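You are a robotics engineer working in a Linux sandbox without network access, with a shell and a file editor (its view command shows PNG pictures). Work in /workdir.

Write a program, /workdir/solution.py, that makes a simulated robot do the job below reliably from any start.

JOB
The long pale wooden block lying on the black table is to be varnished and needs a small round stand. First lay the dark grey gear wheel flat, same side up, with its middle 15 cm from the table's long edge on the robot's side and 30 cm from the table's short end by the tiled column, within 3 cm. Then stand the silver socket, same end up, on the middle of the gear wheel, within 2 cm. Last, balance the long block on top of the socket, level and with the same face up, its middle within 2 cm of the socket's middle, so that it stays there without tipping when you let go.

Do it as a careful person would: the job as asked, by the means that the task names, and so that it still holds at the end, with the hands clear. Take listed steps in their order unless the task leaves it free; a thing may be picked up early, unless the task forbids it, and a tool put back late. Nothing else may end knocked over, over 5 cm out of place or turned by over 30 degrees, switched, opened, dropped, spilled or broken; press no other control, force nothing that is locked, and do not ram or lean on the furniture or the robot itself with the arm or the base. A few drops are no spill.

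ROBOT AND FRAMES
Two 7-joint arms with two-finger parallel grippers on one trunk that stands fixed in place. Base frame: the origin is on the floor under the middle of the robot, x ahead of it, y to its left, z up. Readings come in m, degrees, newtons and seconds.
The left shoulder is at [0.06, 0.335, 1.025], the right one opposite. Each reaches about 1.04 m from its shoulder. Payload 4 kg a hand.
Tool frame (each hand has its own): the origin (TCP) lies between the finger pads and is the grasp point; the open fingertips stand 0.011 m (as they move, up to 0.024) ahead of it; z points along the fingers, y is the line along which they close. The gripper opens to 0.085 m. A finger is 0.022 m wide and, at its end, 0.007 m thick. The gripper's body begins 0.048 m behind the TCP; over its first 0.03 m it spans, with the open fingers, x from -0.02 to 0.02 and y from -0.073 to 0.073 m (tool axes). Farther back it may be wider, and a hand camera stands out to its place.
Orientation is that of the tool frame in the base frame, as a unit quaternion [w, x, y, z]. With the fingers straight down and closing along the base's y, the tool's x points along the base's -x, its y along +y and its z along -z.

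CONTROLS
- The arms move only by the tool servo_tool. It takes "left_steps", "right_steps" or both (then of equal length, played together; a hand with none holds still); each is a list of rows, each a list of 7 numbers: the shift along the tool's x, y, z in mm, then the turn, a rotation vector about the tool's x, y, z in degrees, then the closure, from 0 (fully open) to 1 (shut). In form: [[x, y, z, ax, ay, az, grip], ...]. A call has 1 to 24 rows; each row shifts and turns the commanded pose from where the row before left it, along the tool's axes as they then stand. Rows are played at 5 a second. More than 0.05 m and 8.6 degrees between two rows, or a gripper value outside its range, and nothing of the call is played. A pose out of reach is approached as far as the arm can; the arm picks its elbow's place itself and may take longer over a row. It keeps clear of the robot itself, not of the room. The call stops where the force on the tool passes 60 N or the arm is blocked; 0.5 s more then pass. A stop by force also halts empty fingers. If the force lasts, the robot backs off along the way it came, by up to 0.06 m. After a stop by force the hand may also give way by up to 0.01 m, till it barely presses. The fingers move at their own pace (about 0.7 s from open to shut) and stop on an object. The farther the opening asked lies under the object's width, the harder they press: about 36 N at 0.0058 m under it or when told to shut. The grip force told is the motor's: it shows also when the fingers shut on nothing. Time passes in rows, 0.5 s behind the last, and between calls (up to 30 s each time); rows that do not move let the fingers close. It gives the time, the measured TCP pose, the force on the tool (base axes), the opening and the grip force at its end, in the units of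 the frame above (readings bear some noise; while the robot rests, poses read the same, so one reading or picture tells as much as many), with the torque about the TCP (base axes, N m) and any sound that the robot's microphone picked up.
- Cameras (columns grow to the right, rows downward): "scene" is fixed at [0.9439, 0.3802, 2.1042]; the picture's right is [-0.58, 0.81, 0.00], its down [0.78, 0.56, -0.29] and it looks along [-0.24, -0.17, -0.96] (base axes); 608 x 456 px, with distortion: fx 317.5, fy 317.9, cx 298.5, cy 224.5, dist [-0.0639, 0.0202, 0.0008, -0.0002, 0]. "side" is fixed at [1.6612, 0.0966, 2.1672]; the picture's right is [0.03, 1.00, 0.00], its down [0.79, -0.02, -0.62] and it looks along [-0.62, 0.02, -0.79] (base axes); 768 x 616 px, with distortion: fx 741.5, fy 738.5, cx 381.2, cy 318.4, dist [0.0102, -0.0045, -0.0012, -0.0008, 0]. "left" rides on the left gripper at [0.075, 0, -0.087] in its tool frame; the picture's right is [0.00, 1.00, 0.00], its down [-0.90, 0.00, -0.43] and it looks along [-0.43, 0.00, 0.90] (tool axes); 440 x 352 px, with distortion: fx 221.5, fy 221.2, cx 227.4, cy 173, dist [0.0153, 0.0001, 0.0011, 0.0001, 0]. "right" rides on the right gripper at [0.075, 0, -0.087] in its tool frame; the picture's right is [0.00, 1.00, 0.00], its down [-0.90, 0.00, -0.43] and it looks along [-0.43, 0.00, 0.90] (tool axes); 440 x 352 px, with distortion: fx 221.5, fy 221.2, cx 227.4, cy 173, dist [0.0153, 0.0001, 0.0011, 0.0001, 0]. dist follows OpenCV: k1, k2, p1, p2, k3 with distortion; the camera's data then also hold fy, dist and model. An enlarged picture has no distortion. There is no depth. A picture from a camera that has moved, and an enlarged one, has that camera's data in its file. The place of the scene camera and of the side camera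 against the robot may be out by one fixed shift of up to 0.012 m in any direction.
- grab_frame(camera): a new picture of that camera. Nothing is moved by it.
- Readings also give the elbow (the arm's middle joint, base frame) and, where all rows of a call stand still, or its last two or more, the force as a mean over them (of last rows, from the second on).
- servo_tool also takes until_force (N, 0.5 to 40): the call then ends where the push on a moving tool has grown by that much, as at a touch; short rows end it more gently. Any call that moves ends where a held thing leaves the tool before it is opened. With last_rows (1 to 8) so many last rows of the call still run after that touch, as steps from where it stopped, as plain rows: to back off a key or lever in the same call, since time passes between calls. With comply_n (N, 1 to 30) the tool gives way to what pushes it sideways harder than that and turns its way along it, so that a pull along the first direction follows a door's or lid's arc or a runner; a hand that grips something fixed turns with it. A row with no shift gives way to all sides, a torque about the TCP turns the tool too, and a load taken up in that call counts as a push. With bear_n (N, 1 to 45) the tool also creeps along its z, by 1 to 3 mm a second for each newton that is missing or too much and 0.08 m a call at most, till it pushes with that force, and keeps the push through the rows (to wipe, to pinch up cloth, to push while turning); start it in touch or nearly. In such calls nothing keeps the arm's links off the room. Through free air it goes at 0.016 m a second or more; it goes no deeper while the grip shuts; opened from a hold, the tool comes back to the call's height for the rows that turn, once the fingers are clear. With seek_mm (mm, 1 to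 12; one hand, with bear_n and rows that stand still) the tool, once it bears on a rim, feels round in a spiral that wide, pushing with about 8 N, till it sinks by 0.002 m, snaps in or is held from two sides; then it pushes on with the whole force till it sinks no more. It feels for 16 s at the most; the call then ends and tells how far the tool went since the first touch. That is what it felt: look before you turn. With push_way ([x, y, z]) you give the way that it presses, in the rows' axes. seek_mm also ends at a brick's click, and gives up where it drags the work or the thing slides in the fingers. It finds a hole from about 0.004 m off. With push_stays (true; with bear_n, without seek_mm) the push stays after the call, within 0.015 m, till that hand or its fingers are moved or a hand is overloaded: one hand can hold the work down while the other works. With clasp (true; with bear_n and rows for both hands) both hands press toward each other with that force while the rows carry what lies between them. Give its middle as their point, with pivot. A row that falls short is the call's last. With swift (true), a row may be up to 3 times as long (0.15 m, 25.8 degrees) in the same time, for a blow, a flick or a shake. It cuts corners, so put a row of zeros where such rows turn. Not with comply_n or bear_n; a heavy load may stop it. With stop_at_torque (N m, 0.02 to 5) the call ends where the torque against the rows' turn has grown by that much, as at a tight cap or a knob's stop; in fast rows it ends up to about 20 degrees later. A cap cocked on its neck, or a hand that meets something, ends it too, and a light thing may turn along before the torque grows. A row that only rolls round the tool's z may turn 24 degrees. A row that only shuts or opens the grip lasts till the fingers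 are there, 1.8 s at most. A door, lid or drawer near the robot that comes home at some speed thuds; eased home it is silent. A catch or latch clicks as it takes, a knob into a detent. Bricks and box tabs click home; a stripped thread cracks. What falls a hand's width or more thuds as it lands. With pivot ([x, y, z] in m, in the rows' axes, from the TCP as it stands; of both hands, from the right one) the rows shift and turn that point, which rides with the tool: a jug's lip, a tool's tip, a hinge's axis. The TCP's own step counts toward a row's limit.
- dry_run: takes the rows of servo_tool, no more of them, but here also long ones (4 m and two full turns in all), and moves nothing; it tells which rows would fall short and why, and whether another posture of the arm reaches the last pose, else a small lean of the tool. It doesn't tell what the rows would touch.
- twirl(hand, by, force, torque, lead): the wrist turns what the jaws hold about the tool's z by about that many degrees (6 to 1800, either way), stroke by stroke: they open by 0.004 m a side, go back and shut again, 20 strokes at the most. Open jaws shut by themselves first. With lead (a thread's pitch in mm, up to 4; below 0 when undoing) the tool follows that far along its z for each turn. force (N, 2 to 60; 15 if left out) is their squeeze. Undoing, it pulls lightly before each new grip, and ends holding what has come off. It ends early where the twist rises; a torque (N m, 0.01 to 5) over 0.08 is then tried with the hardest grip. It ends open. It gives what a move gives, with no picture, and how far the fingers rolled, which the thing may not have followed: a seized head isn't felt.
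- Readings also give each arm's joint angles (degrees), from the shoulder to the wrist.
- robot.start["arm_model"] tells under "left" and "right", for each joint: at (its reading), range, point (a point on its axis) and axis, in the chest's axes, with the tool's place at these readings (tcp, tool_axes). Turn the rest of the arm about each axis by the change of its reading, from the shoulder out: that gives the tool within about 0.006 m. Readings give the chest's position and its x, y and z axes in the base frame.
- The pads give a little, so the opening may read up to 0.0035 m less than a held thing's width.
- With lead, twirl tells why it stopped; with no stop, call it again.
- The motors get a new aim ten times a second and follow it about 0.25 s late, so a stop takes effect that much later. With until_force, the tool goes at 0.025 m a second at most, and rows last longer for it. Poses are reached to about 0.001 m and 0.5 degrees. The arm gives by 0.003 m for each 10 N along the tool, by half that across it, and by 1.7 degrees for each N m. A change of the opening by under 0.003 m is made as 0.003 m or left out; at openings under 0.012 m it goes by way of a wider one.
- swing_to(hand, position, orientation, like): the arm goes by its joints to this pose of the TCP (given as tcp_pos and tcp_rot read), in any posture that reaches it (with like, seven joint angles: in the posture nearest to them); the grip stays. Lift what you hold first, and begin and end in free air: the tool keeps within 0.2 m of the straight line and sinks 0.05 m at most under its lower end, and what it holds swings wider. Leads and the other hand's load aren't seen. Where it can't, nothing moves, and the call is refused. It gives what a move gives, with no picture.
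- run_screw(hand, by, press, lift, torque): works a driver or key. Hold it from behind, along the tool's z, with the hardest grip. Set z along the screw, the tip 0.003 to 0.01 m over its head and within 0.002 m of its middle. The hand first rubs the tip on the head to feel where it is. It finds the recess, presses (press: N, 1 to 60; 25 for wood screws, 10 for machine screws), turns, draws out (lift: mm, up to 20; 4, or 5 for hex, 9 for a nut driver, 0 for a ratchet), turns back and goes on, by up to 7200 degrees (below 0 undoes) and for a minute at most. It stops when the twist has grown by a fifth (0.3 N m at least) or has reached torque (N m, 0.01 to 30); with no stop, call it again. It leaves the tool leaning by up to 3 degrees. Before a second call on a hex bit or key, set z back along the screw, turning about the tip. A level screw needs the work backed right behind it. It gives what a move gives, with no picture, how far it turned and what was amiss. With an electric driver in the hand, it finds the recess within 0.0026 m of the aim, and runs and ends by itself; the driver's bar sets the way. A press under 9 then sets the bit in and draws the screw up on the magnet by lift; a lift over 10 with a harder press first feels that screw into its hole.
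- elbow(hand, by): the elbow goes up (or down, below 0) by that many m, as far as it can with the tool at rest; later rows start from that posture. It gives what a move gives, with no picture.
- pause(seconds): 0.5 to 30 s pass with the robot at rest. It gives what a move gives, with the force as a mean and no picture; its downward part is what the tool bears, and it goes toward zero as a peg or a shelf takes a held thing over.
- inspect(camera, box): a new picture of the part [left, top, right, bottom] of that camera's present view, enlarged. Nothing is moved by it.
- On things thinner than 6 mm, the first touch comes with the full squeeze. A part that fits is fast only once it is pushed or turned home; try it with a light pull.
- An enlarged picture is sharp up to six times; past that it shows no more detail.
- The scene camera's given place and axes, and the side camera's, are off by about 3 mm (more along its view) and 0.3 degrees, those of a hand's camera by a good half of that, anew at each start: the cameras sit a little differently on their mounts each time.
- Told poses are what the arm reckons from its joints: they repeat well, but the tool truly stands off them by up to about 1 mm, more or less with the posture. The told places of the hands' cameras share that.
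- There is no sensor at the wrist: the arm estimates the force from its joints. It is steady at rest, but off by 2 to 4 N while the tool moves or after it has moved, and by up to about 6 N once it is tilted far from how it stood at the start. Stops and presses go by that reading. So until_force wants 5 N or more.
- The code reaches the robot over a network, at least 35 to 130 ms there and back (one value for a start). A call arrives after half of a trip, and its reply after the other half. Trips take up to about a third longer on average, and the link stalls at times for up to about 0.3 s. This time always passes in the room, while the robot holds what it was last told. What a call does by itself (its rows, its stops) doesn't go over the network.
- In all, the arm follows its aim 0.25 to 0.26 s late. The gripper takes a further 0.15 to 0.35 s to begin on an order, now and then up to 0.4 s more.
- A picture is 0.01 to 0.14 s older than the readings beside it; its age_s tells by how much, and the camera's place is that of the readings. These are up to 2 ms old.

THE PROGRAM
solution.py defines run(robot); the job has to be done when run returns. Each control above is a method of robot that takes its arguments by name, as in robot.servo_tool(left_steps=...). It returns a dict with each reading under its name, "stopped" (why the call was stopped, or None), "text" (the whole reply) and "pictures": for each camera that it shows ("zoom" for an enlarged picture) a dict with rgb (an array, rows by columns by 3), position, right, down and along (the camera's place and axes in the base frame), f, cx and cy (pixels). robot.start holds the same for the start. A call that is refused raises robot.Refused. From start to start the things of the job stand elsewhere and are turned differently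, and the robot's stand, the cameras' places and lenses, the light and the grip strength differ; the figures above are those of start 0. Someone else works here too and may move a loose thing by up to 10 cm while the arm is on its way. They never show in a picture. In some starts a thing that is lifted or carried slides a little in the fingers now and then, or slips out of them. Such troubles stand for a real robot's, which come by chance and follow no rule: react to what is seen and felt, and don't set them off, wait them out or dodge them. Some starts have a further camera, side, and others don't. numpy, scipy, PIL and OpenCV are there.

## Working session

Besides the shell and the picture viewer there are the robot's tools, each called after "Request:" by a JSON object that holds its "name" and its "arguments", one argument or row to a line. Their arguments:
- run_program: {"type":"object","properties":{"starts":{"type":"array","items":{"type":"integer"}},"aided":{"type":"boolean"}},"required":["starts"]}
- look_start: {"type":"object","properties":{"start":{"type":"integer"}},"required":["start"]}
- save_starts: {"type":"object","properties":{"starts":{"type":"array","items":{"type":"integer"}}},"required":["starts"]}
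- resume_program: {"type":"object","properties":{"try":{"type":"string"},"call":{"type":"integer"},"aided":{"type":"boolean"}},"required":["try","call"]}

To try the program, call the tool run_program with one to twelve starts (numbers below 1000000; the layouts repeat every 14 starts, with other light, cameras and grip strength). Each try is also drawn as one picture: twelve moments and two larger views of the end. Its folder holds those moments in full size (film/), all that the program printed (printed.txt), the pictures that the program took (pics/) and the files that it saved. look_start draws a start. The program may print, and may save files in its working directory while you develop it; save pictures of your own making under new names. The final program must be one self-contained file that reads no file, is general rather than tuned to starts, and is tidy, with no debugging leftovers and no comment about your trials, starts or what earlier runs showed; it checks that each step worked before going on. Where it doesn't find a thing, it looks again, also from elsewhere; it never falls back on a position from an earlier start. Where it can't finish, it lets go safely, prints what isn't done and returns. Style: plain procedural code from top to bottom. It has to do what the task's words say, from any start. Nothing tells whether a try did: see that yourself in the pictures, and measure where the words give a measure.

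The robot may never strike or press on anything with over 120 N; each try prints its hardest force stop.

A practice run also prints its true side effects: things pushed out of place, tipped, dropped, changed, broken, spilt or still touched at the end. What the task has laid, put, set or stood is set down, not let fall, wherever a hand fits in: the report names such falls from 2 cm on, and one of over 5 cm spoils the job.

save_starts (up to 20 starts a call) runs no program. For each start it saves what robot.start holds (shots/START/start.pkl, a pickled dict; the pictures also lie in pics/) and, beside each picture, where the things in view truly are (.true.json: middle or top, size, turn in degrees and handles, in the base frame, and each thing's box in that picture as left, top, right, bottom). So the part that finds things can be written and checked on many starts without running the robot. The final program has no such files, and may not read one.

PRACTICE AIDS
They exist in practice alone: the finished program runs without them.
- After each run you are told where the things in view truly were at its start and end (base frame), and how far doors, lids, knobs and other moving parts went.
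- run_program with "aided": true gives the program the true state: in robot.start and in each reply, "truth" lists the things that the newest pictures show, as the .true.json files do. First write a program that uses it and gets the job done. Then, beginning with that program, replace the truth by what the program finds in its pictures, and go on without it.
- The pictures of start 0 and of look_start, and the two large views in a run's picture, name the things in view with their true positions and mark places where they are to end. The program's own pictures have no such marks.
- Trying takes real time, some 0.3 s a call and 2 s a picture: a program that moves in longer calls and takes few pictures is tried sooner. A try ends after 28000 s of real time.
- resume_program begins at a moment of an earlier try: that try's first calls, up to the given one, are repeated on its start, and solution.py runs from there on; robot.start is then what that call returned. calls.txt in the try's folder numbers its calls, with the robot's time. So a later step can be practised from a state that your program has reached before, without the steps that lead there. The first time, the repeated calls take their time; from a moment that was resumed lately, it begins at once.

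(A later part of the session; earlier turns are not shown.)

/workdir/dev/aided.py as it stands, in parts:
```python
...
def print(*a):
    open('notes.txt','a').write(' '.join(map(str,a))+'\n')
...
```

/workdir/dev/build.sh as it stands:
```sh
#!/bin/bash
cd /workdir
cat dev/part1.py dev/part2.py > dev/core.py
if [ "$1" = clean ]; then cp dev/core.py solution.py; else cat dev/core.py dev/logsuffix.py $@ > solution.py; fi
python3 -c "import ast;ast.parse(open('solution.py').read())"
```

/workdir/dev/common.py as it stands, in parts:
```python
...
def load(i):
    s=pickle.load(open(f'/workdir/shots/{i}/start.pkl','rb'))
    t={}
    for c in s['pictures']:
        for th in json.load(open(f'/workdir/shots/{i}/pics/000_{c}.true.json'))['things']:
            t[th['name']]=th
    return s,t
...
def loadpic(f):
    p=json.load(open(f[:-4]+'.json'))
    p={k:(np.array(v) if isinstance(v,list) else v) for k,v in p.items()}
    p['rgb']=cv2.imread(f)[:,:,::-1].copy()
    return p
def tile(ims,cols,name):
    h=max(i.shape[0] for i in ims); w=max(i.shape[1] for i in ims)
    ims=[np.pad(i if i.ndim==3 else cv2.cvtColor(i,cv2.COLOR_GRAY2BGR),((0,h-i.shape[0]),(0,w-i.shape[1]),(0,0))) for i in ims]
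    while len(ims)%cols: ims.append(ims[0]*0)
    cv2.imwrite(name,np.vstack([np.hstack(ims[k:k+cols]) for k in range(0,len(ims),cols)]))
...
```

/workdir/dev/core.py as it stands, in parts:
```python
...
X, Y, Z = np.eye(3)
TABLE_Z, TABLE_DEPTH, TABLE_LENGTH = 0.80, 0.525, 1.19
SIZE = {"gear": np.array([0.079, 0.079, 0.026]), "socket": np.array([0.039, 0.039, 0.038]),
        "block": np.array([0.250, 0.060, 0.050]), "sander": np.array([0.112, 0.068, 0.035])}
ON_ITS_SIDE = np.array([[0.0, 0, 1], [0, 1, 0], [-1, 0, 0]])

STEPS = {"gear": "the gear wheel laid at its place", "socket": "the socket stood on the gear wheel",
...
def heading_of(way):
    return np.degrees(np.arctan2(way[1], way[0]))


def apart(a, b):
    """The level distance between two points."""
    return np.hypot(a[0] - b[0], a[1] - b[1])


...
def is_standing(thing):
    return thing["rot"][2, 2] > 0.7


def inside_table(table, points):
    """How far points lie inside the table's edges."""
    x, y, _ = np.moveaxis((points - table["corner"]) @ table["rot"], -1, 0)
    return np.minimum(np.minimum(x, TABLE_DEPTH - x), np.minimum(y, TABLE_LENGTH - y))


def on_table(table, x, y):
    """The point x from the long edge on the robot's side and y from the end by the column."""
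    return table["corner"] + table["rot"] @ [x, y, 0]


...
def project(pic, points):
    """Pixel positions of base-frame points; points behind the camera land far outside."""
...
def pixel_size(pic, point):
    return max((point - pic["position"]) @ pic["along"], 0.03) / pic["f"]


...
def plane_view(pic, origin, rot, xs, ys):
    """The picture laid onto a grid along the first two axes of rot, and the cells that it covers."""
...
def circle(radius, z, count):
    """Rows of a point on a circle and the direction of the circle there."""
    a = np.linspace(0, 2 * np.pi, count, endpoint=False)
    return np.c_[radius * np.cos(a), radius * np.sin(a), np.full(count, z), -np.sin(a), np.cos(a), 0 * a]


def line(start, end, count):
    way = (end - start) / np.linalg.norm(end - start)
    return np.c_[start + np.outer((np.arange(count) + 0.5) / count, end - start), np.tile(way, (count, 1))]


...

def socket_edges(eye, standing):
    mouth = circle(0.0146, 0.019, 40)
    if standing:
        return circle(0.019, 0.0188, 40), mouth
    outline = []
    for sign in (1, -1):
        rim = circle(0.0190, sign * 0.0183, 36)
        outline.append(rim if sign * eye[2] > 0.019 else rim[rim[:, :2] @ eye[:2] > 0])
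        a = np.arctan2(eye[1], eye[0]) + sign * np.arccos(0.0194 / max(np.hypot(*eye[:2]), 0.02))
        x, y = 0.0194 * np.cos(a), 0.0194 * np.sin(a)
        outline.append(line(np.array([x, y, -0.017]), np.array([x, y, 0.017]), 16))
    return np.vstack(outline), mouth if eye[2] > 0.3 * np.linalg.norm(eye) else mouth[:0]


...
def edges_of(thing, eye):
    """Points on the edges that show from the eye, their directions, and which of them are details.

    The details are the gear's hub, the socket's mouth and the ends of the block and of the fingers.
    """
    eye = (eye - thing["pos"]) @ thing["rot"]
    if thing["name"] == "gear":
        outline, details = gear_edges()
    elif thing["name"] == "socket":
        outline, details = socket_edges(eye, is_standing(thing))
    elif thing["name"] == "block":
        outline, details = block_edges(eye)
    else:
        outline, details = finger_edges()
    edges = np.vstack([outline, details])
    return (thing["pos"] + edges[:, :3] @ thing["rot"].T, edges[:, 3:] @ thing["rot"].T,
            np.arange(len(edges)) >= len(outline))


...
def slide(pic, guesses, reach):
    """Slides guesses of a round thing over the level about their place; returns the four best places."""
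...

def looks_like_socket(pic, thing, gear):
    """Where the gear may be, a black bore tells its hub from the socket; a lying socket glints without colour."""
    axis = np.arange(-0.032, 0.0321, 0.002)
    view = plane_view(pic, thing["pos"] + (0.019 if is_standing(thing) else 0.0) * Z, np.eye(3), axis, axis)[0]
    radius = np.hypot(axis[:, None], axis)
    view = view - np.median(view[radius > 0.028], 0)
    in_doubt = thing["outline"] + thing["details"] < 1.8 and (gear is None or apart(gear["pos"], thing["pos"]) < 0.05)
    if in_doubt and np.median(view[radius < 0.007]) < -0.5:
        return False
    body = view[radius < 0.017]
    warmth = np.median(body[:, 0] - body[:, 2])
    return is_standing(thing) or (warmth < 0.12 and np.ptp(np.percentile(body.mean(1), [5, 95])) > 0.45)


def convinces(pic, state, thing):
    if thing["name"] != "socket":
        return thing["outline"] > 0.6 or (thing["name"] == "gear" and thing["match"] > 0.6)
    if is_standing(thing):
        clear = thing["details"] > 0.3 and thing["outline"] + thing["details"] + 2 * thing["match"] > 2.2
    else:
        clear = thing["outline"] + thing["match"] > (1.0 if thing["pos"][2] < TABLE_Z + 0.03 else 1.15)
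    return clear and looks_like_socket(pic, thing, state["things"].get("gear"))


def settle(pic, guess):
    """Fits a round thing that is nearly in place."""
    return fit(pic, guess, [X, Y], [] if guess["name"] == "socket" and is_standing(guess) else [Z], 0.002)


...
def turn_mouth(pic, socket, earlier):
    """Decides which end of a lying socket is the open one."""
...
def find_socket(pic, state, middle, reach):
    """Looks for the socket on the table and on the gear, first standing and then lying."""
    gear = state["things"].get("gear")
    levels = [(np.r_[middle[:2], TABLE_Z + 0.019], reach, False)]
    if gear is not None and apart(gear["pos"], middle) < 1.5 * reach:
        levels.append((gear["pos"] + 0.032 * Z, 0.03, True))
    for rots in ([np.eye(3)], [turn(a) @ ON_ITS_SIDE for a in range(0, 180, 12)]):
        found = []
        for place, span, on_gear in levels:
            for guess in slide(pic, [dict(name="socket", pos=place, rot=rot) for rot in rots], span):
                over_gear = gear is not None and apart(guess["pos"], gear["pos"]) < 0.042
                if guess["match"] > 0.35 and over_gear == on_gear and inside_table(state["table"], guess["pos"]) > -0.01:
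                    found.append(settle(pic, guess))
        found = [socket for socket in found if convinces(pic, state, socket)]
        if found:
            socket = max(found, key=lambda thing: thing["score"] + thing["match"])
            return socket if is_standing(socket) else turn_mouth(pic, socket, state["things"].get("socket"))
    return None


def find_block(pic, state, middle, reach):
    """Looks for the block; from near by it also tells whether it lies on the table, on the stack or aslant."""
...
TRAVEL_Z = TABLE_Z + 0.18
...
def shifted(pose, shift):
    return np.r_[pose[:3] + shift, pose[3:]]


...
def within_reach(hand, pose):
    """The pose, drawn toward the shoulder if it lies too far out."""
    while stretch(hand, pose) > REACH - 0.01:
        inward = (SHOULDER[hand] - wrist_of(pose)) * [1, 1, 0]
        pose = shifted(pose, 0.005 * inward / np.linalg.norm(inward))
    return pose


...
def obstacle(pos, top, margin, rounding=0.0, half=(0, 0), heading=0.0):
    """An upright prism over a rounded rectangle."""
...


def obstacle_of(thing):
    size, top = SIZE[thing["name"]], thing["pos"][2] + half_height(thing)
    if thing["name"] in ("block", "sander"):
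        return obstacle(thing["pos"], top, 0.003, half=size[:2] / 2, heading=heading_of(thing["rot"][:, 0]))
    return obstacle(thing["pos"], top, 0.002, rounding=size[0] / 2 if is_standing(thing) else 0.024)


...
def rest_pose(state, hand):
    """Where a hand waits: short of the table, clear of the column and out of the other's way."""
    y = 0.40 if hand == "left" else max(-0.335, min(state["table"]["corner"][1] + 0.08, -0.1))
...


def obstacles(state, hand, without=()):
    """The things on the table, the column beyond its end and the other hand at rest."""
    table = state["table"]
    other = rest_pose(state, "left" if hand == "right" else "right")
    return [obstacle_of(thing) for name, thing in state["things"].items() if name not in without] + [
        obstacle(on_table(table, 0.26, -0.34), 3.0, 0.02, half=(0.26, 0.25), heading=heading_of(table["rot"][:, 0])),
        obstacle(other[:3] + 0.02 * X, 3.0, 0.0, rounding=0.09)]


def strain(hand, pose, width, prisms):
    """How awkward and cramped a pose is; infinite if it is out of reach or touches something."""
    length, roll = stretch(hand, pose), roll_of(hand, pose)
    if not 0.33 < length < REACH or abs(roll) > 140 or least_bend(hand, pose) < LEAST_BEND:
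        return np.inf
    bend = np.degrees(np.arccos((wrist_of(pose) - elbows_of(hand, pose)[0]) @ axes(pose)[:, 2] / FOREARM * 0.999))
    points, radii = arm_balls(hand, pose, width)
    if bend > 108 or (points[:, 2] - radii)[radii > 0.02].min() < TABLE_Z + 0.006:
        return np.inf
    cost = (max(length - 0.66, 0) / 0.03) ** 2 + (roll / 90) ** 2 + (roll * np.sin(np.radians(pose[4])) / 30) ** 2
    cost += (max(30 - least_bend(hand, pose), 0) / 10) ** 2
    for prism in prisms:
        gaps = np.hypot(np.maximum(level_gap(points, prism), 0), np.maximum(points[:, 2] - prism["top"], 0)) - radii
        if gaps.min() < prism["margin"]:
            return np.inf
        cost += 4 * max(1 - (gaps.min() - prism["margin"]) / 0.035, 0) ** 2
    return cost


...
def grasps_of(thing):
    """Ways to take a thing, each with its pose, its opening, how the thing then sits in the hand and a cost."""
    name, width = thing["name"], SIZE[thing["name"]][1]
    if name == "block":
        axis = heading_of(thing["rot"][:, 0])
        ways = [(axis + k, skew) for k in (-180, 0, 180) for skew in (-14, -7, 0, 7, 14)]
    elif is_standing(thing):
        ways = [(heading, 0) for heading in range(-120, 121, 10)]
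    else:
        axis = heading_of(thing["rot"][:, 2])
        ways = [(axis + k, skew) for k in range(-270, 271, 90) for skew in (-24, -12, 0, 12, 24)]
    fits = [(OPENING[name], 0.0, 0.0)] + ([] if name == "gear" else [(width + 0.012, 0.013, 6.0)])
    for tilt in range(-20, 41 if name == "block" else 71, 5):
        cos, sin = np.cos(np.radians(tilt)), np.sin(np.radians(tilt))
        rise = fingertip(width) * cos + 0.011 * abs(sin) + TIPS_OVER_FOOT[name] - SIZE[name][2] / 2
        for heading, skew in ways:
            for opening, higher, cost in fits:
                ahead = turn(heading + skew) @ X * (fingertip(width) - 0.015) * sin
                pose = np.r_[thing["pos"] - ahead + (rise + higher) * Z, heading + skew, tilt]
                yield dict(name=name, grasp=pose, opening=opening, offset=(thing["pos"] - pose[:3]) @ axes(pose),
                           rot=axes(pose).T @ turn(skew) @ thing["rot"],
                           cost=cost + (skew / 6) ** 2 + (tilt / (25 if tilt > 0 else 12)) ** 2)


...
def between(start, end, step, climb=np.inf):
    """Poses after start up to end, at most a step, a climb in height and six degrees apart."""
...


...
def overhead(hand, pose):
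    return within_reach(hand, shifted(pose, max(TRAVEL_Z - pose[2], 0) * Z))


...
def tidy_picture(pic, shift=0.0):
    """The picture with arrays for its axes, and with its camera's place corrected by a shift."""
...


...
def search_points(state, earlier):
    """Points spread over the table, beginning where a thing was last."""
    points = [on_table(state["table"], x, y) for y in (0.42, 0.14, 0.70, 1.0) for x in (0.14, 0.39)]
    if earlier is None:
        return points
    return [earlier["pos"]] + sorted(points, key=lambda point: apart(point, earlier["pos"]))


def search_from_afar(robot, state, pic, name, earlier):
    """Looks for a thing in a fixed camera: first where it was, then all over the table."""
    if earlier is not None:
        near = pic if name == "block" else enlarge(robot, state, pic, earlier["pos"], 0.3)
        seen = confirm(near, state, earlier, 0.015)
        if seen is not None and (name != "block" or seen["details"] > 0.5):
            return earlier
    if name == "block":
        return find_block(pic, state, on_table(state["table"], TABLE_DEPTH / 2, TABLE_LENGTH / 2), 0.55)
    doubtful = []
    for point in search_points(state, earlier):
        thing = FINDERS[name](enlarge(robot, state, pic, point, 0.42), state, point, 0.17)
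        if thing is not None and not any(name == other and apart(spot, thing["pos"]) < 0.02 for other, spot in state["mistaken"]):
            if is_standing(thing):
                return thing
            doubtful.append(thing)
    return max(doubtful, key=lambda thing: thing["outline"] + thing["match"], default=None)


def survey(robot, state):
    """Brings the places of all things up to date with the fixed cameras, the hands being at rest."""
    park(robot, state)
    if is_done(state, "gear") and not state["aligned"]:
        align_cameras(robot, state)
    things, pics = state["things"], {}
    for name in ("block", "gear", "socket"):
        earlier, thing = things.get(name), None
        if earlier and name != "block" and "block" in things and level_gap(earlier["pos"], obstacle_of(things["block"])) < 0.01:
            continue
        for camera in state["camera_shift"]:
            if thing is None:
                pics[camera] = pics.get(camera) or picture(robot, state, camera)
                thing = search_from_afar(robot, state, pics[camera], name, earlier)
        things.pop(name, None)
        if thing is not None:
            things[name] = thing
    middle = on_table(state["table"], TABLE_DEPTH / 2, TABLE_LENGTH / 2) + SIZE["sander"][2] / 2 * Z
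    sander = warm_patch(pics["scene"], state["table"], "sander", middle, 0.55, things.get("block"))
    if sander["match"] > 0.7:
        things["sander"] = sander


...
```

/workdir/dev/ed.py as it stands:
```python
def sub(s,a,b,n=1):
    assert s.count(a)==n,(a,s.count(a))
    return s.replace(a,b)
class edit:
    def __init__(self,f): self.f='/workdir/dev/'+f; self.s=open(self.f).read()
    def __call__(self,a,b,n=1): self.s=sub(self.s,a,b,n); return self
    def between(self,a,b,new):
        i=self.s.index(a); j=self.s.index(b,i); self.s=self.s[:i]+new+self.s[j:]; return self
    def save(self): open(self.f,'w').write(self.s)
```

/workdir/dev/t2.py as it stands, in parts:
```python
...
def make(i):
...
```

```bash
cd /workdir/dev && cat > /tmp/e.py <<'E'
import sys; sys.path.insert(0,'/workdir/dev')
from ed import *
e=edit('part1.py')
e('''TABLE_Z, TABLE_DEPTH, TABLE_LENGTH = 0.80, 0.525, 1.19
''','''TABLE_Z, TABLE_DEPTH, TABLE_LENGTH = 0.80, 0.525, 1.19
FREE_LENGTH = 0.86  # of the table, from the column up to the headlamp
''')
e('''ON_ITS_SIDE = np.array([[0.0, 0, 1], [0, 1, 0], [-1, 0, 0]])
''','''ON_ITS_SIDE, ON_ITS_HEAD = np.array([[0.0, 0, 1], [0, 1, 0], [-1, 0, 0]]), np.diag([1.0, -1, -1])
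''')
e('''    return thing["rot"][2, 2] > 0.7

''','''    return thing["rot"][2, 2] > 0.7


def is_lying(thing):
    return abs(thing["rot"][2, 2]) <= 0.7

''')
e('''"""How far points lie inside the table's edges."""''','''"""How far points lie inside the free part of the table."""''')
e('np.minimum(y, TABLE_LENGTH - y))','np.minimum(y, FREE_LENGTH - y))')
e('''def socket_edges(eye, standing):
    mouth = circle(0.0146, 0.019, 40)
    if standing:
        return circle(0.019, 0.0188, 40), mouth
''','''def socket_edges(socket, eye):
    mouth = circle(0.0146, 0.019, 40)
    if not is_lying(socket):
        return (circle(0.019, 0.0188, 40), mouth) if is_standing(socket) else (circle(0.019, -0.0188, 40), mouth[:0])
''')
e('socket_edges(eye, is_standing(thing))','socket_edges(thing, eye)')
e.between('def looks_like_socket','def convinces','''def looks_like_socket(pic, thing, gear):
    """Where the gear may be, a black bore tells its hub from the socket.

    A lying socket glints without colour, and the closed end of an overturned one is smooth.
    """
    axis = np.arange(-0.032, 0.0321, 0.002)
    view = plane_view(pic, thing["pos"] + (0.0 if is_lying(thing) else 0.019) * Z, np.eye(3), axis, axis)[0]
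    radius = np.hypot(axis[:, None], axis)
    view = view - np.median(view[radius > 0.028], 0)
    in_doubt = thing["outline"] + thing["details"] < 1.8 and (gear is None or apart(gear["pos"], thing["pos"]) < 0.05)
    if in_doubt and np.median(view[radius < 0.007]) < -0.5:
        return False
    if is_lying(thing):
        body = view[radius < 0.017]
        return np.median(body[:, 0] - body[:, 2]) < 0.12 and np.ptp(np.percentile(body.mean(1), [5, 95])) > 0.45
    return is_standing(thing) or roughness(view, radius) < 0.03


def roughness(view, radius):
    return np.abs(cv2.Laplacian(view.mean(-1), -1))[radius < 0.013].mean()


''')
e('''    else:
        clear = thing["outline"] + thing["match"] > (1.0''','''    elif not is_lying(thing):
        clear = thing["outline"] + thing["match"] > 1.4
    else:
        clear = thing["outline"] + thing["match"] > (1.0''')
e('''[] if guess["name"] == "socket" and is_standing(guess) else [Z]''','''[] if guess["name"] == "socket" and not is_lying(guess) else [Z]''')
e('first standing and then lying."""','first standing, then overturned and then lying."""')
e('for rots in ([np.eye(3)], [turn','for rots in ([np.eye(3)], [ON_ITS_HEAD], [turn')
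e('''return socket if is_standing(socket) else turn_mouth(pic, socket, state["things"].get("socket"))''','''return turn_mouth(pic, socket, state["things"].get("socket")) if is_lying(socket) else socket''')
e.save()
e=edit('part2.py')
e('rounding=size[0] / 2 if is_standing(thing) else 0.024)','rounding=0.024 if is_lying(thing) else size[0] / 2)')
e('    elif is_standing(thing):\n        ways','    elif not is_lying(thing):\n        ways')
e.between('    """The things on the table, the column','def strain','''    """The things on the table, the column beyond its one end, the headlamp on its other and the other hand at rest."""
    table = state["table"]
    heading, other = heading_of(table["rot"][:, 0]), rest_pose(state, "left" if hand == "right" else "right")
    return [obstacle_of(thing) for name, thing in state["things"].items() if name not in without] + [
        obstacle(on_table(table, 0.26, -0.34), 3.0, 0.02, half=(0.26, 0.25), heading=heading),
        obstacle(on_table(table, 0.27, FREE_LENGTH + 0.2), TABLE_Z + 0.24, 0.01, half=(0.25, 0.11), heading=heading - 27),
        obstacle(other[:3] + 0.02 * X, 3.0, 0.0, rounding=0.09)]


''')
e('''    return within_reach(hand, shifted(pose, max(TRAVEL_Z - pose[2], 0) * Z))''','''    return within_reach(hand, np.r_[pose[:2], max(pose[2], TRAVEL_Z), pose[3], max(pose[4], 0)])''')
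e('for y in (0.42, 0.14, 0.70, 1.0)','for y in (0.42, 0.14, 0.70)')
e('''            if is_standing(thing):
                return thing
            doubtful''','''            if not is_lying(thing):
                return thing
            doubtful''')
e('find_block(pic, state, on_table(state["table"], TABLE_DEPTH / 2, TABLE_LENGTH / 2), 0.55)','find_block(pic, state, on_table(state["table"], TABLE_DEPTH / 2, FREE_LENGTH / 2), 0.45)')
e('''TABLE_DEPTH / 2, TABLE_LENGTH / 2) + SIZE["sander"]''','''TABLE_DEPTH / 2, FREE_LENGTH / 2) + SIZE["sander"]''')
e('"sander", middle, 0.55,','"sander", middle, 0.45,')
e.save()
E
python3 /tmp/e.py && ./build.sh && cd .. && python3 - <<'E'
import sys; sys.path.insert(0,'/workdir/dev')
from common import load,tile
from core import *
from t2 import make
ims=[]
for i in (0,3,5,7,12,13):
  for cam in ('scene','side'):
    s,t=load(i); st=make(i); pic=tidy_picture(s['pictures'][cam]); pr=obstacles(st,'left')[-2]
    im=cv2.resize(pic['rgb'][...,::-1],None,fx=2,fy=2); im=np.clip(im*1.4,0,255).astype(np.uint8)
    c=[np.r_[pr['pos'][:2]+pr['rot']@(pr['half']*k),z] for z in (0.8,pr['top']) for k in ([1,1],[1,-1],[-1,-1],[-1,1])]
    uv=(2*project(pic,np.array(c))).astype(int)
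    for a,b in [(0,1),(1,2),(2,3),(3,0),(4,5),(5,6),(6,7),(7,4),(0,4),(1,5),(2,6),(3,7)]: cv2.line(im,tuple(map(int,uv[a])),tuple(map(int,uv[b])),(0,255,0) if b<4 else (0,0,255),1)
    lo=np.maximum(uv.min(0)-40,0); hi=uv.max(0)+40
    crop=im[lo[1]:hi[1],lo[0]:hi[0]]
    if crop.size: ims.append(cv2.resize(crop,(330,330)))
tile(ims,4,'dev/out/lamp2.png')
E
```

```text
(no output)
```

View /workdir/dev/out/lamp2.png

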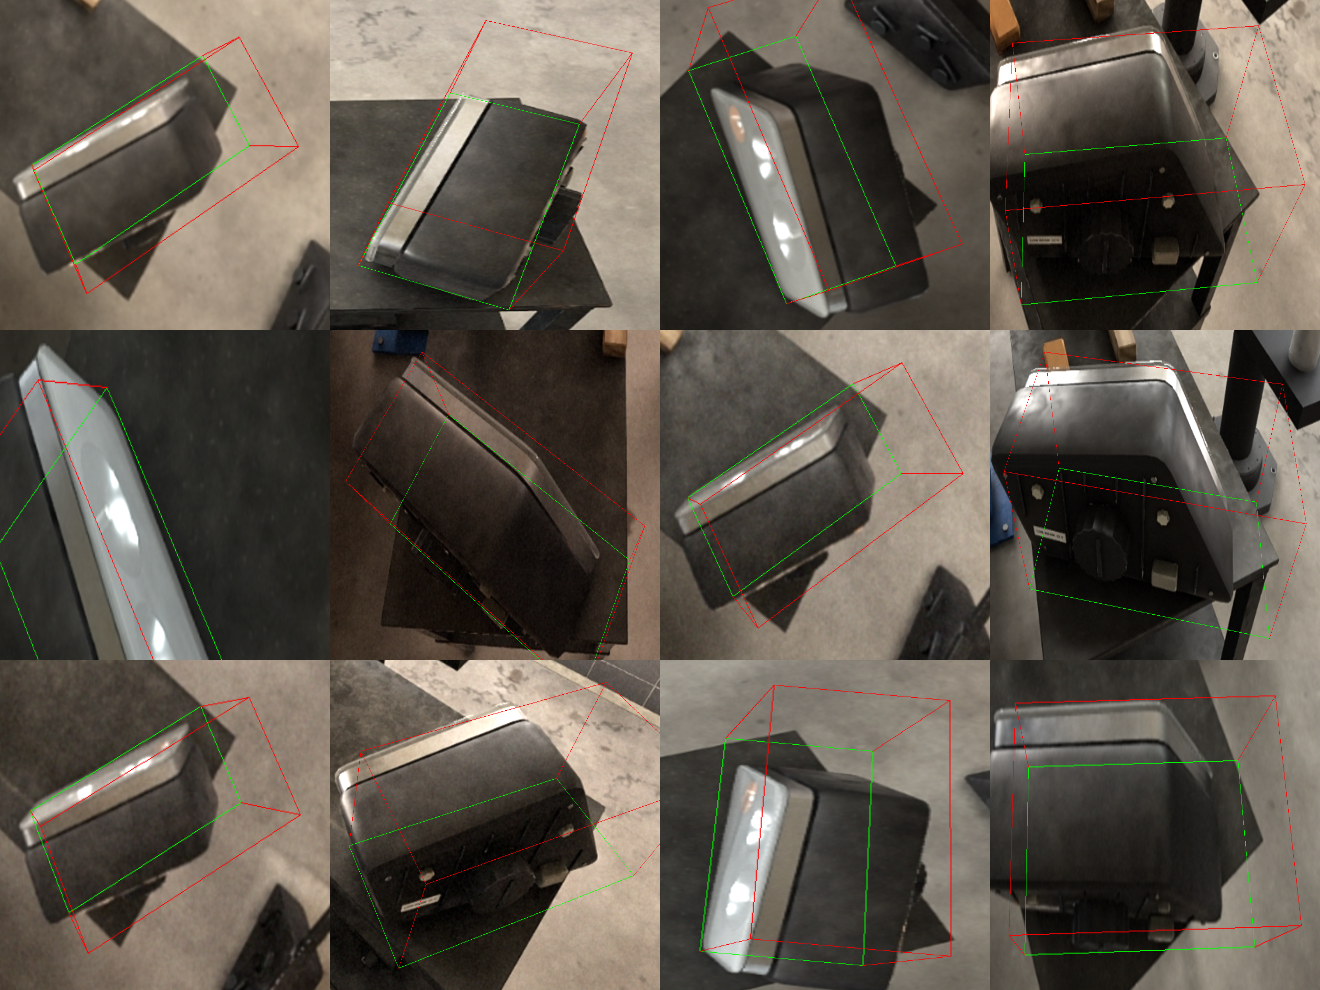

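```bash
cd /workdir/dev && sed -i 's/obstacle(on_table(table, 0.27, FREE_LENGTH + 0.2), TABLE_Z + 0.24, 0.01, half=(0.25, 0.11)/obstacle(on_table(table, 0.29, FREE_LENGTH + 0.19), TABLE_Z + 0.25, 0.01, half=(0.27, 0.11)/' part2.py && ./build.sh && cat > ev12.py <<'E'
import sys,glob,re; sys.path.insert(0,'/workdir/dev')
from common import loadpic,load
from core import *
import core
from multiprocessing import Pool
np.set_printoptions(suppress=True,precision=3,linewidth=200)
def table_of(i):
    s,t=load(i%14); top=[v for v in t.values() if 'top' in v][0]['top']
    return dict(corner=np.array([top[0]-0.2625,top[1]-0.595,0.8]),rot=np.eye(3)),t
def one(job):
    f,P,i,kind=job
    p=tidy_picture(loadpic(f)); uv=project(p,P); h=0.035/pixel_size(p,P); H,W=p['rgb'].shape[:2]
    if uv[0]-h<0 or uv[1]-h<0 or uv[0]+h>W or uv[1]+h>H: return None
    st=dict(table=table_of(i)[0],things={})
    g=settle(p,slide(p,[dict(name='socket',pos=P,rot=ON_ITS_HEAD)],0.03)[0])
    axis=np.arange(-0.032,0.0321,0.002); view=plane_view(p,g['pos']+0.019*Z,np.eye(3),axis,axis)[0]; radius=np.hypot(axis[:,None],axis)
    q=find_socket(p,st,P,0.03)
    return kind,p['position'][2]>1.5,'zoom' in f,g['outline']+g['match'],roughness(view,radius),9 if q is None else round(q['rot'][2,2]),f
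jobs=[]
for R,P,i,n0 in (('021_start128',[0.638,0.043,0.819],128,80),('021_start131',[0.856,0.079,0.819],131,405)):
    fs=[f for f in sorted(glob.glob('/workdir/runs/%s/pics/*.png'%R)) if int(f.split('/')[-1].split('_')[0])>n0 and ('zoom' in f or 'left' in f or 'right' in f)]
    jobs+=[(f,np.array(P),i,'over') for f in fs[::2 if i==128 else 1]]
for R in glob.glob('/workdir/runs/020_*')+glob.glob('/workdir/runs/018_*')+glob.glob('/workdir/runs/014_*'):
    i=int(R.split('start')[1]); t=table_of(i)[1]
    fs=[f for f in sorted(glob.glob(R+'/pics/*.png')) if ('zoom' in f or 'left' in f or 'right' in f)][:45]
    jobs+=[(f,np.r_[t['socket']['centre'][:2],0.819],i,'up') for f in fs]
    jobs+=[(f,np.r_[t['gear wheel']['centre'][:2],0.819],i,'gear') for f in fs[:25]]
if __name__=='__main__':
    with Pool(6) as pool: res=[r for r in pool.map(one,jobs) if r]
    import pickle; pickle.dump(res,open('/tmp/ev12.pkl','wb'))
    from collections import Counter
    for key in sorted({r[:3] for r in res}):
        a=[r for r in res if r[:3]==key]; v=np.array([r[3:5] for r in a])
        print(key,len(a),'clear',np.percentile(v[:,0],[0,10,50,90,100]),'rough',np.percentile(v[v[:,0]>1.2,1],[0,10,50,90,100]) if (v[:,0]>1.2).any() else '',Counter(r[5] for r in a))
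E
nproc; timeout 550 python3 ev12.py
```

```text
2
('gear', np.False_, False) 262 clear [0.34  0.458 1.335 1.771 1.921] rough [0.051 0.116 0.234 0.295 0.403] Counter({9: 229, 0: 32, 1: 1})
('gear', np.False_, True) 49 clear [0.401 0.498 1.761 1.93  1.969] rough [0.2   0.223 0.251 0.324 0.359] Counter({9: 48, 0: 1})
('gear', np.True_, True) 108 clear [0.268 0.376 1.58  1.79  1.878] rough [0.167 0.264 0.327 0.381 0.465] Counter({9: 105, 1: 3})
('over', np.False_, False) 116 clear [1.296 1.582 1.713 1.897 1.941] rough [0.003 0.005 0.01  0.021 0.034] Counter({-1: 104, 1: 9, 0: 3})
('over', np.False_, True) 4 clear [1.78  1.784 1.819 1.845 1.845] rough [0.009 0.009 0.011 0.013 0.014] Counter({-1: 4})
('over', np.True_, True) 50 clear [1.849 1.919 1.922 1.952 1.972] rough [0.005 0.006 0.006 0.021 0.021] Counter({-1: 41, 1: 9})
('up', np.False_, False) 289 clear [0.278 0.482 1.525 1.899 1.969] rough [0.077 0.121 0.197 0.271 0.327] Counter({1: 180, 9: 99, 0: 10})
('up', np.False_, True) 118 clear [0.386 1.327 1.788 1.935 1.975] rough [0.066 0.09  0.127 0.226 0.297] Counter({1: 106, 9: 9, 0: 3})
('up', np.True_, True) 227 clear [0.251 0.38  1.905 1.975 1.983] rough [0.094 0.15  0.195 0.222 0.346] Counter({1: 181, 9: 46})
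```

```bash
cd /workdir/dev && cat > /tmp/e.py <<'E'
import sys; sys.path.insert(0,'/workdir/dev')
from ed import *
e=edit('part1.py')
e.between('def looks_like_socket','def convinces','''def looks_like_socket(pic, thing, gear):
    """Where the gear may be, a black bore tells its hub from the socket.

    A lying socket glints without colour, and of its two ends only the closed one is smooth.
    """
    axis = np.arange(-0.032, 0.0321, 0.002)
    view = plane_view(pic, thing["pos"] + (0.0 if is_lying(thing) else 0.019) * Z, np.eye(3), axis, axis)[0]
    radius = np.hypot(axis[:, None], axis)
    view = view - np.median(view[radius > 0.028], 0)
    if is_standing(thing) and thing["outline"] + thing["details"] > 1.8:
        return True
    if (gear is None or apart(gear["pos"], thing["pos"]) < 0.05) and np.median(view[radius < 0.007]) < -0.5:
        return False
    if is_lying(thing):
        body = view[radius < 0.017]
        return np.median(body[:, 0] - body[:, 2]) < 0.12 and np.ptp(np.percentile(body.mean(1), [5, 95])) > 0.45
    return is_standing(thing) == (np.abs(cv2.Laplacian(view.mean(-1), -1))[radius < 0.013].mean() > 0.04)


''')
e.save()
E
python3 /tmp/e.py && ./build.sh && sed -i 's/^def one(job):/def roughness(view,radius): return np.abs(cv2.Laplacian(view.mean(-1), -1))[radius < 0.013].mean()\ndef one(job):/; s/Pool(6)/Pool(2)/' ev12.py && timeout 570 python3 ev12.py
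```

```text
('gear', np.False_, False) 262 clear [0.34  0.458 1.335 1.771 1.921] rough [0.051 0.116 0.234 0.295 0.403] Counter({9: 229, 0: 32, 1: 1})
('gear', np.False_, True) 49 clear [0.401 0.498 1.761 1.93  1.969] rough [0.2   0.223 0.251 0.324 0.359] Counter({9: 48, 0: 1})
('gear', np.True_, True) 108 clear [0.268 0.376 1.58  1.79  1.878] rough [0.167 0.264 0.327 0.381 0.465] Counter({9: 105, 1: 3})
('over', np.False_, False) 116 clear [1.296 1.582 1.713 1.897 1.941] rough [0.003 0.005 0.01  0.021 0.034] Counter({-1: 114, 0: 2})
('over', np.False_, True) 4 clear [1.78  1.784 1.819 1.845 1.845] rough [0.009 0.009 0.011 0.013 0.014] Counter({-1: 4})
('over', np.True_, True) 50 clear [1.849 1.919 1.922 1.952 1.972] rough [0.005 0.006 0.006 0.021 0.021] Counter({-1: 41, 1: 9})
('up', np.False_, False) 289 clear [0.278 0.482 1.525 1.899 1.969] rough [0.077 0.121 0.197 0.271 0.327] Counter({1: 180, 9: 99, 0: 10})
('up', np.False_, True) 118 clear [0.386 1.327 1.788 1.935 1.975] rough [0.066 0.09  0.127 0.226 0.297] Counter({1: 106, 9: 9, 0: 3})
('up', np.True_, True) 227 clear [0.251 0.38  1.905 1.975 1.983] rough [0.094 0.15  0.195 0.222 0.346] Counter({1: 181, 9: 46})
```

```bash
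cd /workdir/dev && timeout 400 python3 ev11.py 2>&1 | cut -c1-200 | tail -30; python3 t2.py > out/t2_now2.txt; diff <(cut -d' ' -f1-23 out/t2_now.txt) <(cut -d' ' -f1-23 out/t2_now2.txt) | grep '>'
```

```text
('block', 'look block', True) 13 min [0.75 0.91 0.85] max [2.41 6.28 0.   0.31]
('block', 'placed block', True) 12 min [0.84 0.94 0.81] max [2.79 4.27 1.   0.3 ]
('block', 'placed gear', True) 1 min [0.65 0.92 0.97] max [0.03 0.25 0.   0.27]
('block', 'placed socket', True) 1 min [0.85 0.95 0.92] max [0.08 0.37 0.   0.26]
('gear', 'look gear', True) 19 min [0.6  0.95 0.83] max [2.01 3.59 0.   0.08]
('gear', 'look socket', True) 6 min [0.37 0.63 0.54] max [2.07 2.26 0.   0.08]
('gear', 'placed gear', True) 11 min [0.64 0.82 0.74] max [3.24 3.27 0.   0.08]
('gear', 'placed socket', True) 12 min [0.32 0.77 0.42] max [2.9  2.59 0.   0.08]
('gear', 'tile', True) 16 min [0.68 0.96 0.78] max [13.09 13.58  0.    0.12]
('socket', 'look block', True) 1 min [0.43 0.99 0.99] max [1.61 2.36 0.   0.03]
('socket', 'look gear', True) 2 min [0.56 0.73 0.74] max [0.81 3.76 0.   0.04]
('socket', 'look socket', False) 2 min [0.49 0.63 0.  ] max [0.74 0.7  0.   0.26]
('socket', 'look socket', True) 15 min [0.57 0.45 0.35] max [2.46 2.04 0.   0.05]
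('socket', 'placed gear', True) 2 min [0.72 0.79 0.46] max [0.78 1.8  0.   0.05]
('socket', 'placed socket', False) 1 min [0.56 0.82 0.  ] max [2.   1.1  0.   0.26]
('socket', 'placed socket', True) 11 min [0.62 0.77 0.78] max [3.9  1.91 0.   0.05]
('socket', 'tile', True) 19 min [0.74 0.7  0.82] max [11.49 12.72  0.    0.09]
```

```bash
cd /workdir/dev && python3 - <<'E'
import pickle
from common import *
res=pickle.load(open('/tmp/ev12.pkl','rb'))
ims=[]
for r in res:
    if (r[0]=='up' and r[2] and not r[1] and r[5]!=1) or (r[0]=='gear' and r[5]==1):
        im=cv2.resize(cv2.imread(r[6]),(330,240)); cv2.putText(im,'%s %s %d'%(r[0],r[6][14:],r[5]),(2,12),0,0.42,(0,255,255)); ims.append(im)
tile(ims,4,'out/miss.png')
E
```

```text
(no output)
```

View /workdir/dev/out/miss.png

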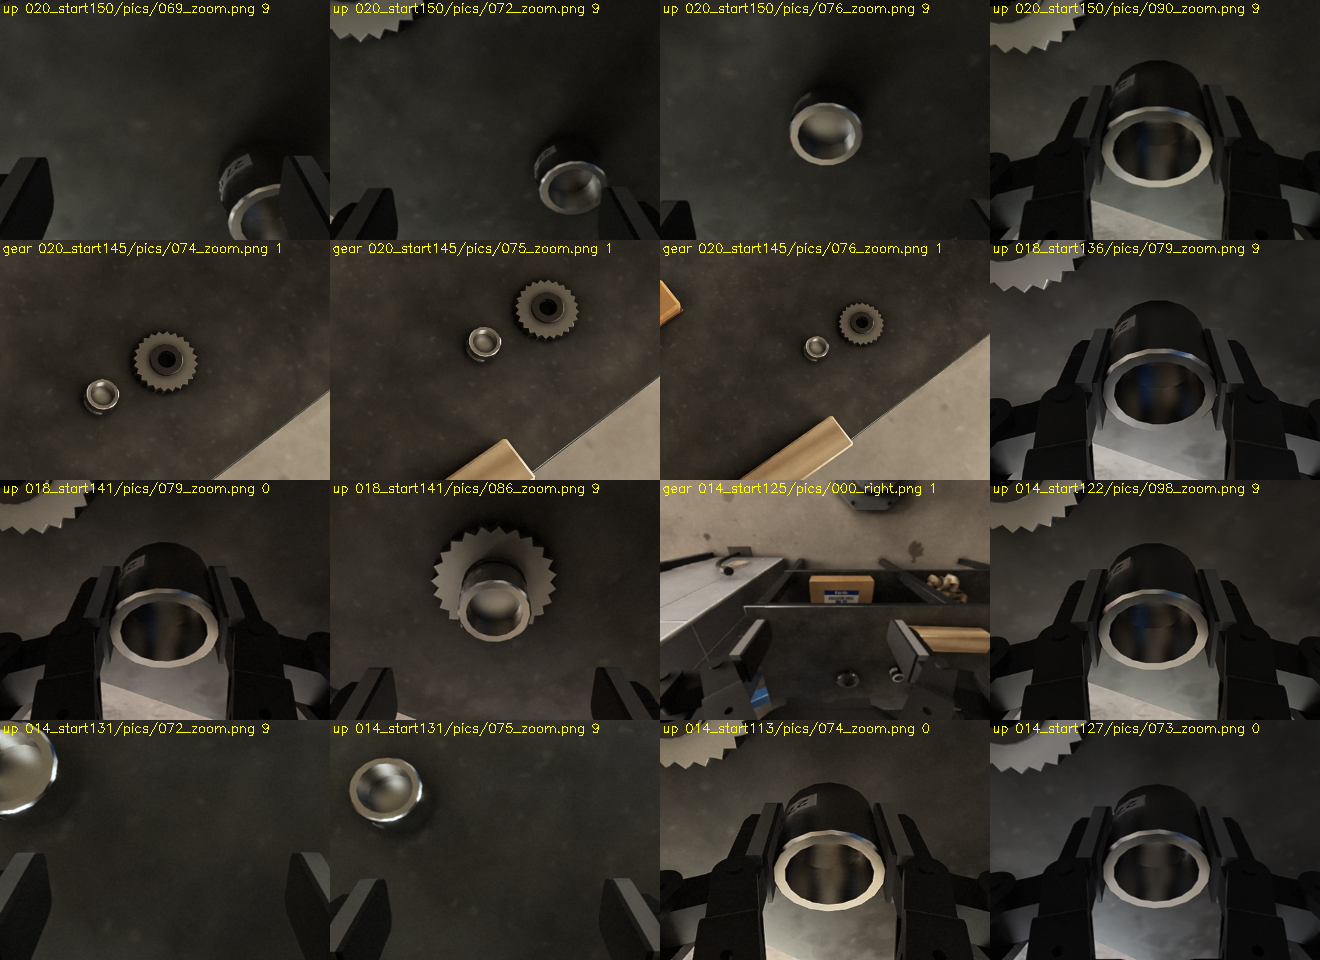

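```bash
cd /workdir && awk '$1>=403 && $1<429' runs/021_start131/notes.txt | grep "follow\|set_opening" | sed 's/stopped in row/row/' | cut -c1-300; awk '$1>=559 && $1<585' runs/021_start131/notes.txt | grep "follow\|set_opening" | cut -c1-300
```

```text
 403.5     - set_opening(right, 0.0000) = None w=0.0381 gf=26.1 [0.0s]
 414.1     - follow(right, route16 [0.6555 -0.1753 0.8502 40.8 14.9]..[0.6628 0.0815 0.8502 20. 15.] zmax 0.876 zmin 0.850, 0.0210, 0.0025) = None at [0.6614 0.0823 0.8515 20.2 15.1] w=0.0381 gf=26.9 F=[-2.6, 1.1, 0.0] J=[36, 57, 1, 52, 4, 57, -18] psi=1 lb=57 [0.0s]
 415.6     - follow(right, [[0.6628 0.0815 0.8152 20. 15.]], 0.0015) = hand): the force on the tool changed by as much as was asked at [0.662 0.0827 0.8513 20.2 15.1] w=0.0381 gf=26.9 F=[-1.0, 1.2, -1.2] J=[36, 57, 1, 52, 4, 57, -18] psi=0 lb=57 [0.0s]
 417.2     - follow(right, [[0.6628 0.0815 0.8152 20. 15.]], 0.0015) = hand): the force on the tool changed by as much as was asked at [0.6613 0.082 0.8514 20.2 15.2] w=0.0381 gf=26.8 F=[-1.3, 2.5, -1.5] J=[36, 57, 1, 52, 4, 56, -18] psi=1 lb=57 [0.0s]
 418.9     - follow(right, route3 [0.6613 0.082 0.8514 20.2 15.2]..[0.6628 0.0815 0.8502 20. 15.] zmax 0.851 zmin 0.850, 0.0210, 0.0025) = None at [0.6626 0.0821 0.8515 20.2 15.2] w=0.0381 gf=27.3 F=[-1.3, 1.7, 0.1] J=[36, 57, 1, 51, 4, 57, -18] psi=1 lb=57 [0.0s]
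 420.5     - follow(right, [[0.6628 0.0815 0.8152 20. 15.]], 0.0015) = hand): the force on the tool changed by as much as was asked at [0.6635 0.0808 0.8516 20. 15.2] w=0.0381 gf=26.5 F=[-0.5, 2.6, -0.9] J=[36, 57, 1, 52, 4, 56, -17] psi=2 lb=57 [0.0s]
 422.1     - follow(right, [[0.6628 0.0815 0.8152 20. 15.]], 0.0015) = hand): the force on the tool changed by as much as was asked at [0.6641 0.0814 0.8515 20.1 14.9] w=0.0381 gf=26.8 F=[-1.4, 2.6, -0.5] J=[36, 58, 1, 51, 4, 57, -18] psi=1 lb=58 [0.0s]
 422.9     - set_opening(right, 0.0000) = None w=0.0381 gf=26.8 [0.0s]
 424.4     - follow(right, [[0.6631 0.0812 0.81 20.1 15.]], 0.0020) = hand): the force on the tool changed by as much as was asked at [0.6629 0.0814 0.8515 20. 15.] w=0.0381 gf=26.9 F=[-1.2, 2.3, -1.0] J=[36, 58, 1, 51, 4, 57, -18] psi=1 lb=57 [0.0s]
 425.5     - set_opening(right, 0.0581) = None w=0.0585 gf=0.0 [0.0s]
 426.9     - follow(right, [[0.6485 0.0763 0.9095 19.9 14.8]], 0.0150) = None at [0.6488 0.0758 0.909 19.9 14.8] w=0.0585 gf=0.1 F=[-1.3, 1.7, 0.9] J=[36, 52, 1, 52, 4, 62, -18] psi=1 lb=63 [0.0s]
 428.5     - set_opening(right, 0.0850) = None w=0.0851 gf=0.1 [0.0s]
 559.8     - set_opening(left, 0.0000) = None w=0.0374 gf=26.8 [0.0s]
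 567.5     - follow(left, route23 [0.6413 0.0169 0.8507 109.3 -20.]..[0.854 0.0783 0.8426 20. 70.] zmax 0.851 zmin 0.843, 0.0210, 0.0025) = None at [0.8544 0.0786 0.8461 19.8 70.] w=0.0374 gf=27.1 F=[-3.9, -1.0, 5.7] J=[55, 79, 52, 63, 43, 22, -113] psi=50 lb=19 [0.0s]
 569.1     - follow(left, [[0.854 0.0783 0.8068 20. 70.]], 0.0015) = hand): the force on the tool changed by as much as was asked at [0.8544 0.0784 0.846 19.9 70.3] w=0.0374 gf=27.1 F=[-3.0, -1.2, 3.3] J=[55, 79, 53, 63, 43, 22, -113] psi=51 lb=19 [0.0s]
 570.7     - follow(left, [[0.854 0.0783 0.8068 20. 70.]], 0.0015) = hand): the force on the tool changed by as much as was asked at [0.8545 0.0785 0.846 20.2 70.3] w=0.0374 gf=27.5 F=[-2.5, -1.6, 3.7] J=[55, 79, 52, 63, 43, 22, -113] psi=50 lb=19 [0.0s]
 572.7     - follow(left, route3 [0.8545 0.0785 0.846 20.2 70.3]..[0.854 0.0783 0.8418 20. 70.] zmax 0.846 zmin 0.842, 0.0210, 0.0025) = None at [0.8544 0.0787 0.8461 20.3 70.4] w=0.0374 gf=26.7 F=[-1.4, -1.1, 7.1] J=[55, 80, 53, 63, 43, 22, -113] psi=51 lb=19 [0.0s]
 574.5     - follow(left, [[0.854 0.0783 0.8068 20. 70.]], 0.0015) = hand): the force on the tool changed by as much as was asked at [0.8544 0.0784 0.846 20.2 70.3] w=0.0374 gf=26.9 F=[-1.4, -1.0, 3.9] J=[55, 80, 53, 63, 43, 22, -113] psi=51 lb=19 [0.0s]
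 576.0     - follow(left, [[0.854 0.0783 0.8068 20. 70.]], 0.0015) = hand): the force on the tool changed by as much as was asked at [0.8543 0.0784 0.846 20.3 70.2] w=0.0374 gf=27.2 F=[-1.6, -0.5, 3.4] J=[55, 79, 52, 63, 43, 22, -112] psi=50 lb=19 [0.0s]
 576.9     - set_opening(left, 0.0000) = None w=0.0374 gf=26.1 [0.0s]
 578.4     - follow(left, [[0.8545 0.0786 0.81 19.8 69.5]], 0.0020) = hand): the force on the tool changed by as much as was asked at [0.8542 0.0784 0.8461 19.8 70.] w=0.0374 gf=26.9 F=[-1.3, -0.2, 3.4] J=[55, 79, 53, 64, 43, 21, -113] psi=51 lb=18 [0.0s]
 579.6     - set_opening(left, 0.0574) = None w=0.0577 gf=0.0 [0.0s]
 581.0     - follow(left, [[0.8303 0.0698 0.9004 19.8 70.]], 0.0150) = None at [0.8303 0.0704 0.9003 19.8 69.8] w=0.0577 gf=0.0 F=[-1.4, -2.0, 1.1] J=[58, 72, 52, 69, 43, 22, -109] psi=48 lb=19 [0.0s]
 582.2     - set_opening(left, 0.0850) = None w=0.0851 gf=0.0 [0.0s]
 583.5   - follow(left, [[0.8304 0.0705 0.98 19.8 69.8]]) = None at [0.8305 0.0709 0.9802 19.8 69.7] w=0.0851 gf=0.0 F=[-2.7, -2.5, 2.0] J=[57, 63, 48, 68, 43, 26, -99] psi=41 lb=22 [0.0s]
```

```bash
cd /workdir && dev/build.sh dev/exp5.py
```

```text
(no output)
```

Request:
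{"name": "run_program", "arguments": {
  "starts": [128,131,135,136,141]
}}

```text
start 128: the program ran to its end; ended at 925 s after 546 calls; force stops 0; side effects: socket x14 tipped; picture: runs/022_start128/film.png
truly, at the start (base frame, m): gear wheel middle [0.902, -0.229, 0.811], turned -15.0 degrees; far black table top top [0.798, 0.165, 0.8], turned 0.0 degrees; socket middle [0.803, 0.097, 0.819], turned 46.0 degrees; wooden block middle [0.625, 0.215, 0.825], turned 88.0 degrees
truly, at the end (base frame, m): gear wheel middle [0.685, -0.127, 0.811], turned -66.0 degrees; far black table top top [0.798, 0.165, 0.8], turned 0.0 degrees; socket middle [0.687, 0.02, 0.819], turned -95.0 degrees; wooden block middle [0.625, 0.215, 0.825], turned 88.0 degrees
Done: the gear wheel laid at its place
Not done: the socket stood on the gear wheel
Not done: the long block balanced on the socket

start 131: the program ran to its end; ended at 595 s after 384 calls; force stops 0; side effects: none; picture: runs/022_start131/film.png
truly, at the start (base frame, m): gear wheel middle [0.7, -0.01, 0.811], turned -93.0 degrees; far black table top top [0.797, 0.215, 0.8], turned 0.0 degrees; socket middle [0.87, -0.036, 0.819], turned -140.0 degrees; wooden block middle [0.563, 0.202, 0.825], turned 88.0 degrees
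truly, at the end (base frame, m): gear wheel middle [0.687, -0.078, 0.811], turned -103.0 degrees; far black table top top [0.797, 0.215, 0.8], turned 0.0 degrees; socket middle [0.687, -0.079, 0.845], turned 175.0 degrees; wooden block middle [0.69, -0.073, 0.889], turned 42.0 degrees
Done: the gear wheel laid at its place
Done: the socket stood on the gear wheel
Done: the long block balanced on the socket

start 135: the program ran to its end; ended at 241 s after 162 calls; force stops 0; side effects: none; picture: runs/022_start135/film.png
truly, at the start (base frame, m): gear wheel middle [0.911, -0.222, 0.811], turned 16.0 degrees; far black table top top [0.797, 0.215, 0.8], turned 0.0 degrees; socket middle [0.953, 0.031, 0.819], turned 157.0 degrees; wooden block middle [0.736, 0.237, 0.825], turned 88.0 degrees
truly, at the end (base frame, m): gear wheel middle [0.688, -0.078, 0.811], turned -14.0 degrees; far black table top top [0.797, 0.215, 0.8], turned 0.0 degrees; socket middle [0.689, -0.078, 0.845], turned -167.0 degrees; wooden block middle [0.687, -0.077, 0.889], turned 140.0 degrees
Done: the gear wheel laid at its place
Done: the socket stood on the gear wheel
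Done: the long block balanced on the socket

start 136: the program ran to its end; ended at 239 s after 152 calls; force stops 0; side effects: none; picture: runs/022_start136/film.png
truly, at the start (base frame, m): gear wheel middle [0.94, -0.314, 0.811], turned 33.0 degrees; far black table top top [0.747, 0.165, 0.8], turned 0.0 degrees; socket middle [0.629, -0.232, 0.819], turned -139.0 degrees; wooden block middle [0.528, 0.034, 0.825], turned 88.0 degrees
truly, at the end (base frame, m): gear wheel middle [0.638, -0.128, 0.811], turned 3.0 degrees; far black table top top [0.747, 0.165, 0.8], turned 0.0 degrees; socket middle [0.636, -0.13, 0.845], turned 44.0 degrees; wooden block middle [0.637, -0.131, 0.889], turned 50.0 degrees
Done: the gear wheel laid at its place
Done: the socket stood on the gear wheel
Done: the long block balanced on the socket

start 141: the program ran to its end; ended at 492 s after 300 calls; force stops 0; side effects: none; picture: runs/022_start141/film.png
truly, at the start (base frame, m): gear wheel middle [0.925, -0.289, 0.811], turned -4.0 degrees; far black table top top [0.747, 0.165, 0.8], turned 0.0 degrees; socket middle [0.618, -0.221, 0.819], turned -142.0 degrees; wooden block middle [0.624, 0.19, 0.825], turned 88.0 degrees
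truly, at the end (base frame, m): gear wheel middle [0.635, -0.125, 0.811], turned -33.0 degrees; far black table top top [0.747, 0.165, 0.8], turned 0.0 degrees; socket middle [0.635, -0.125, 0.845], turned 46.0 degrees; wooden block middle [0.634, -0.123, 0.889], turned 140.0 degrees
Done: the gear wheel laid at its place
Done: the socket stood on the gear wheel
Done: the long block balanced on the socket
```

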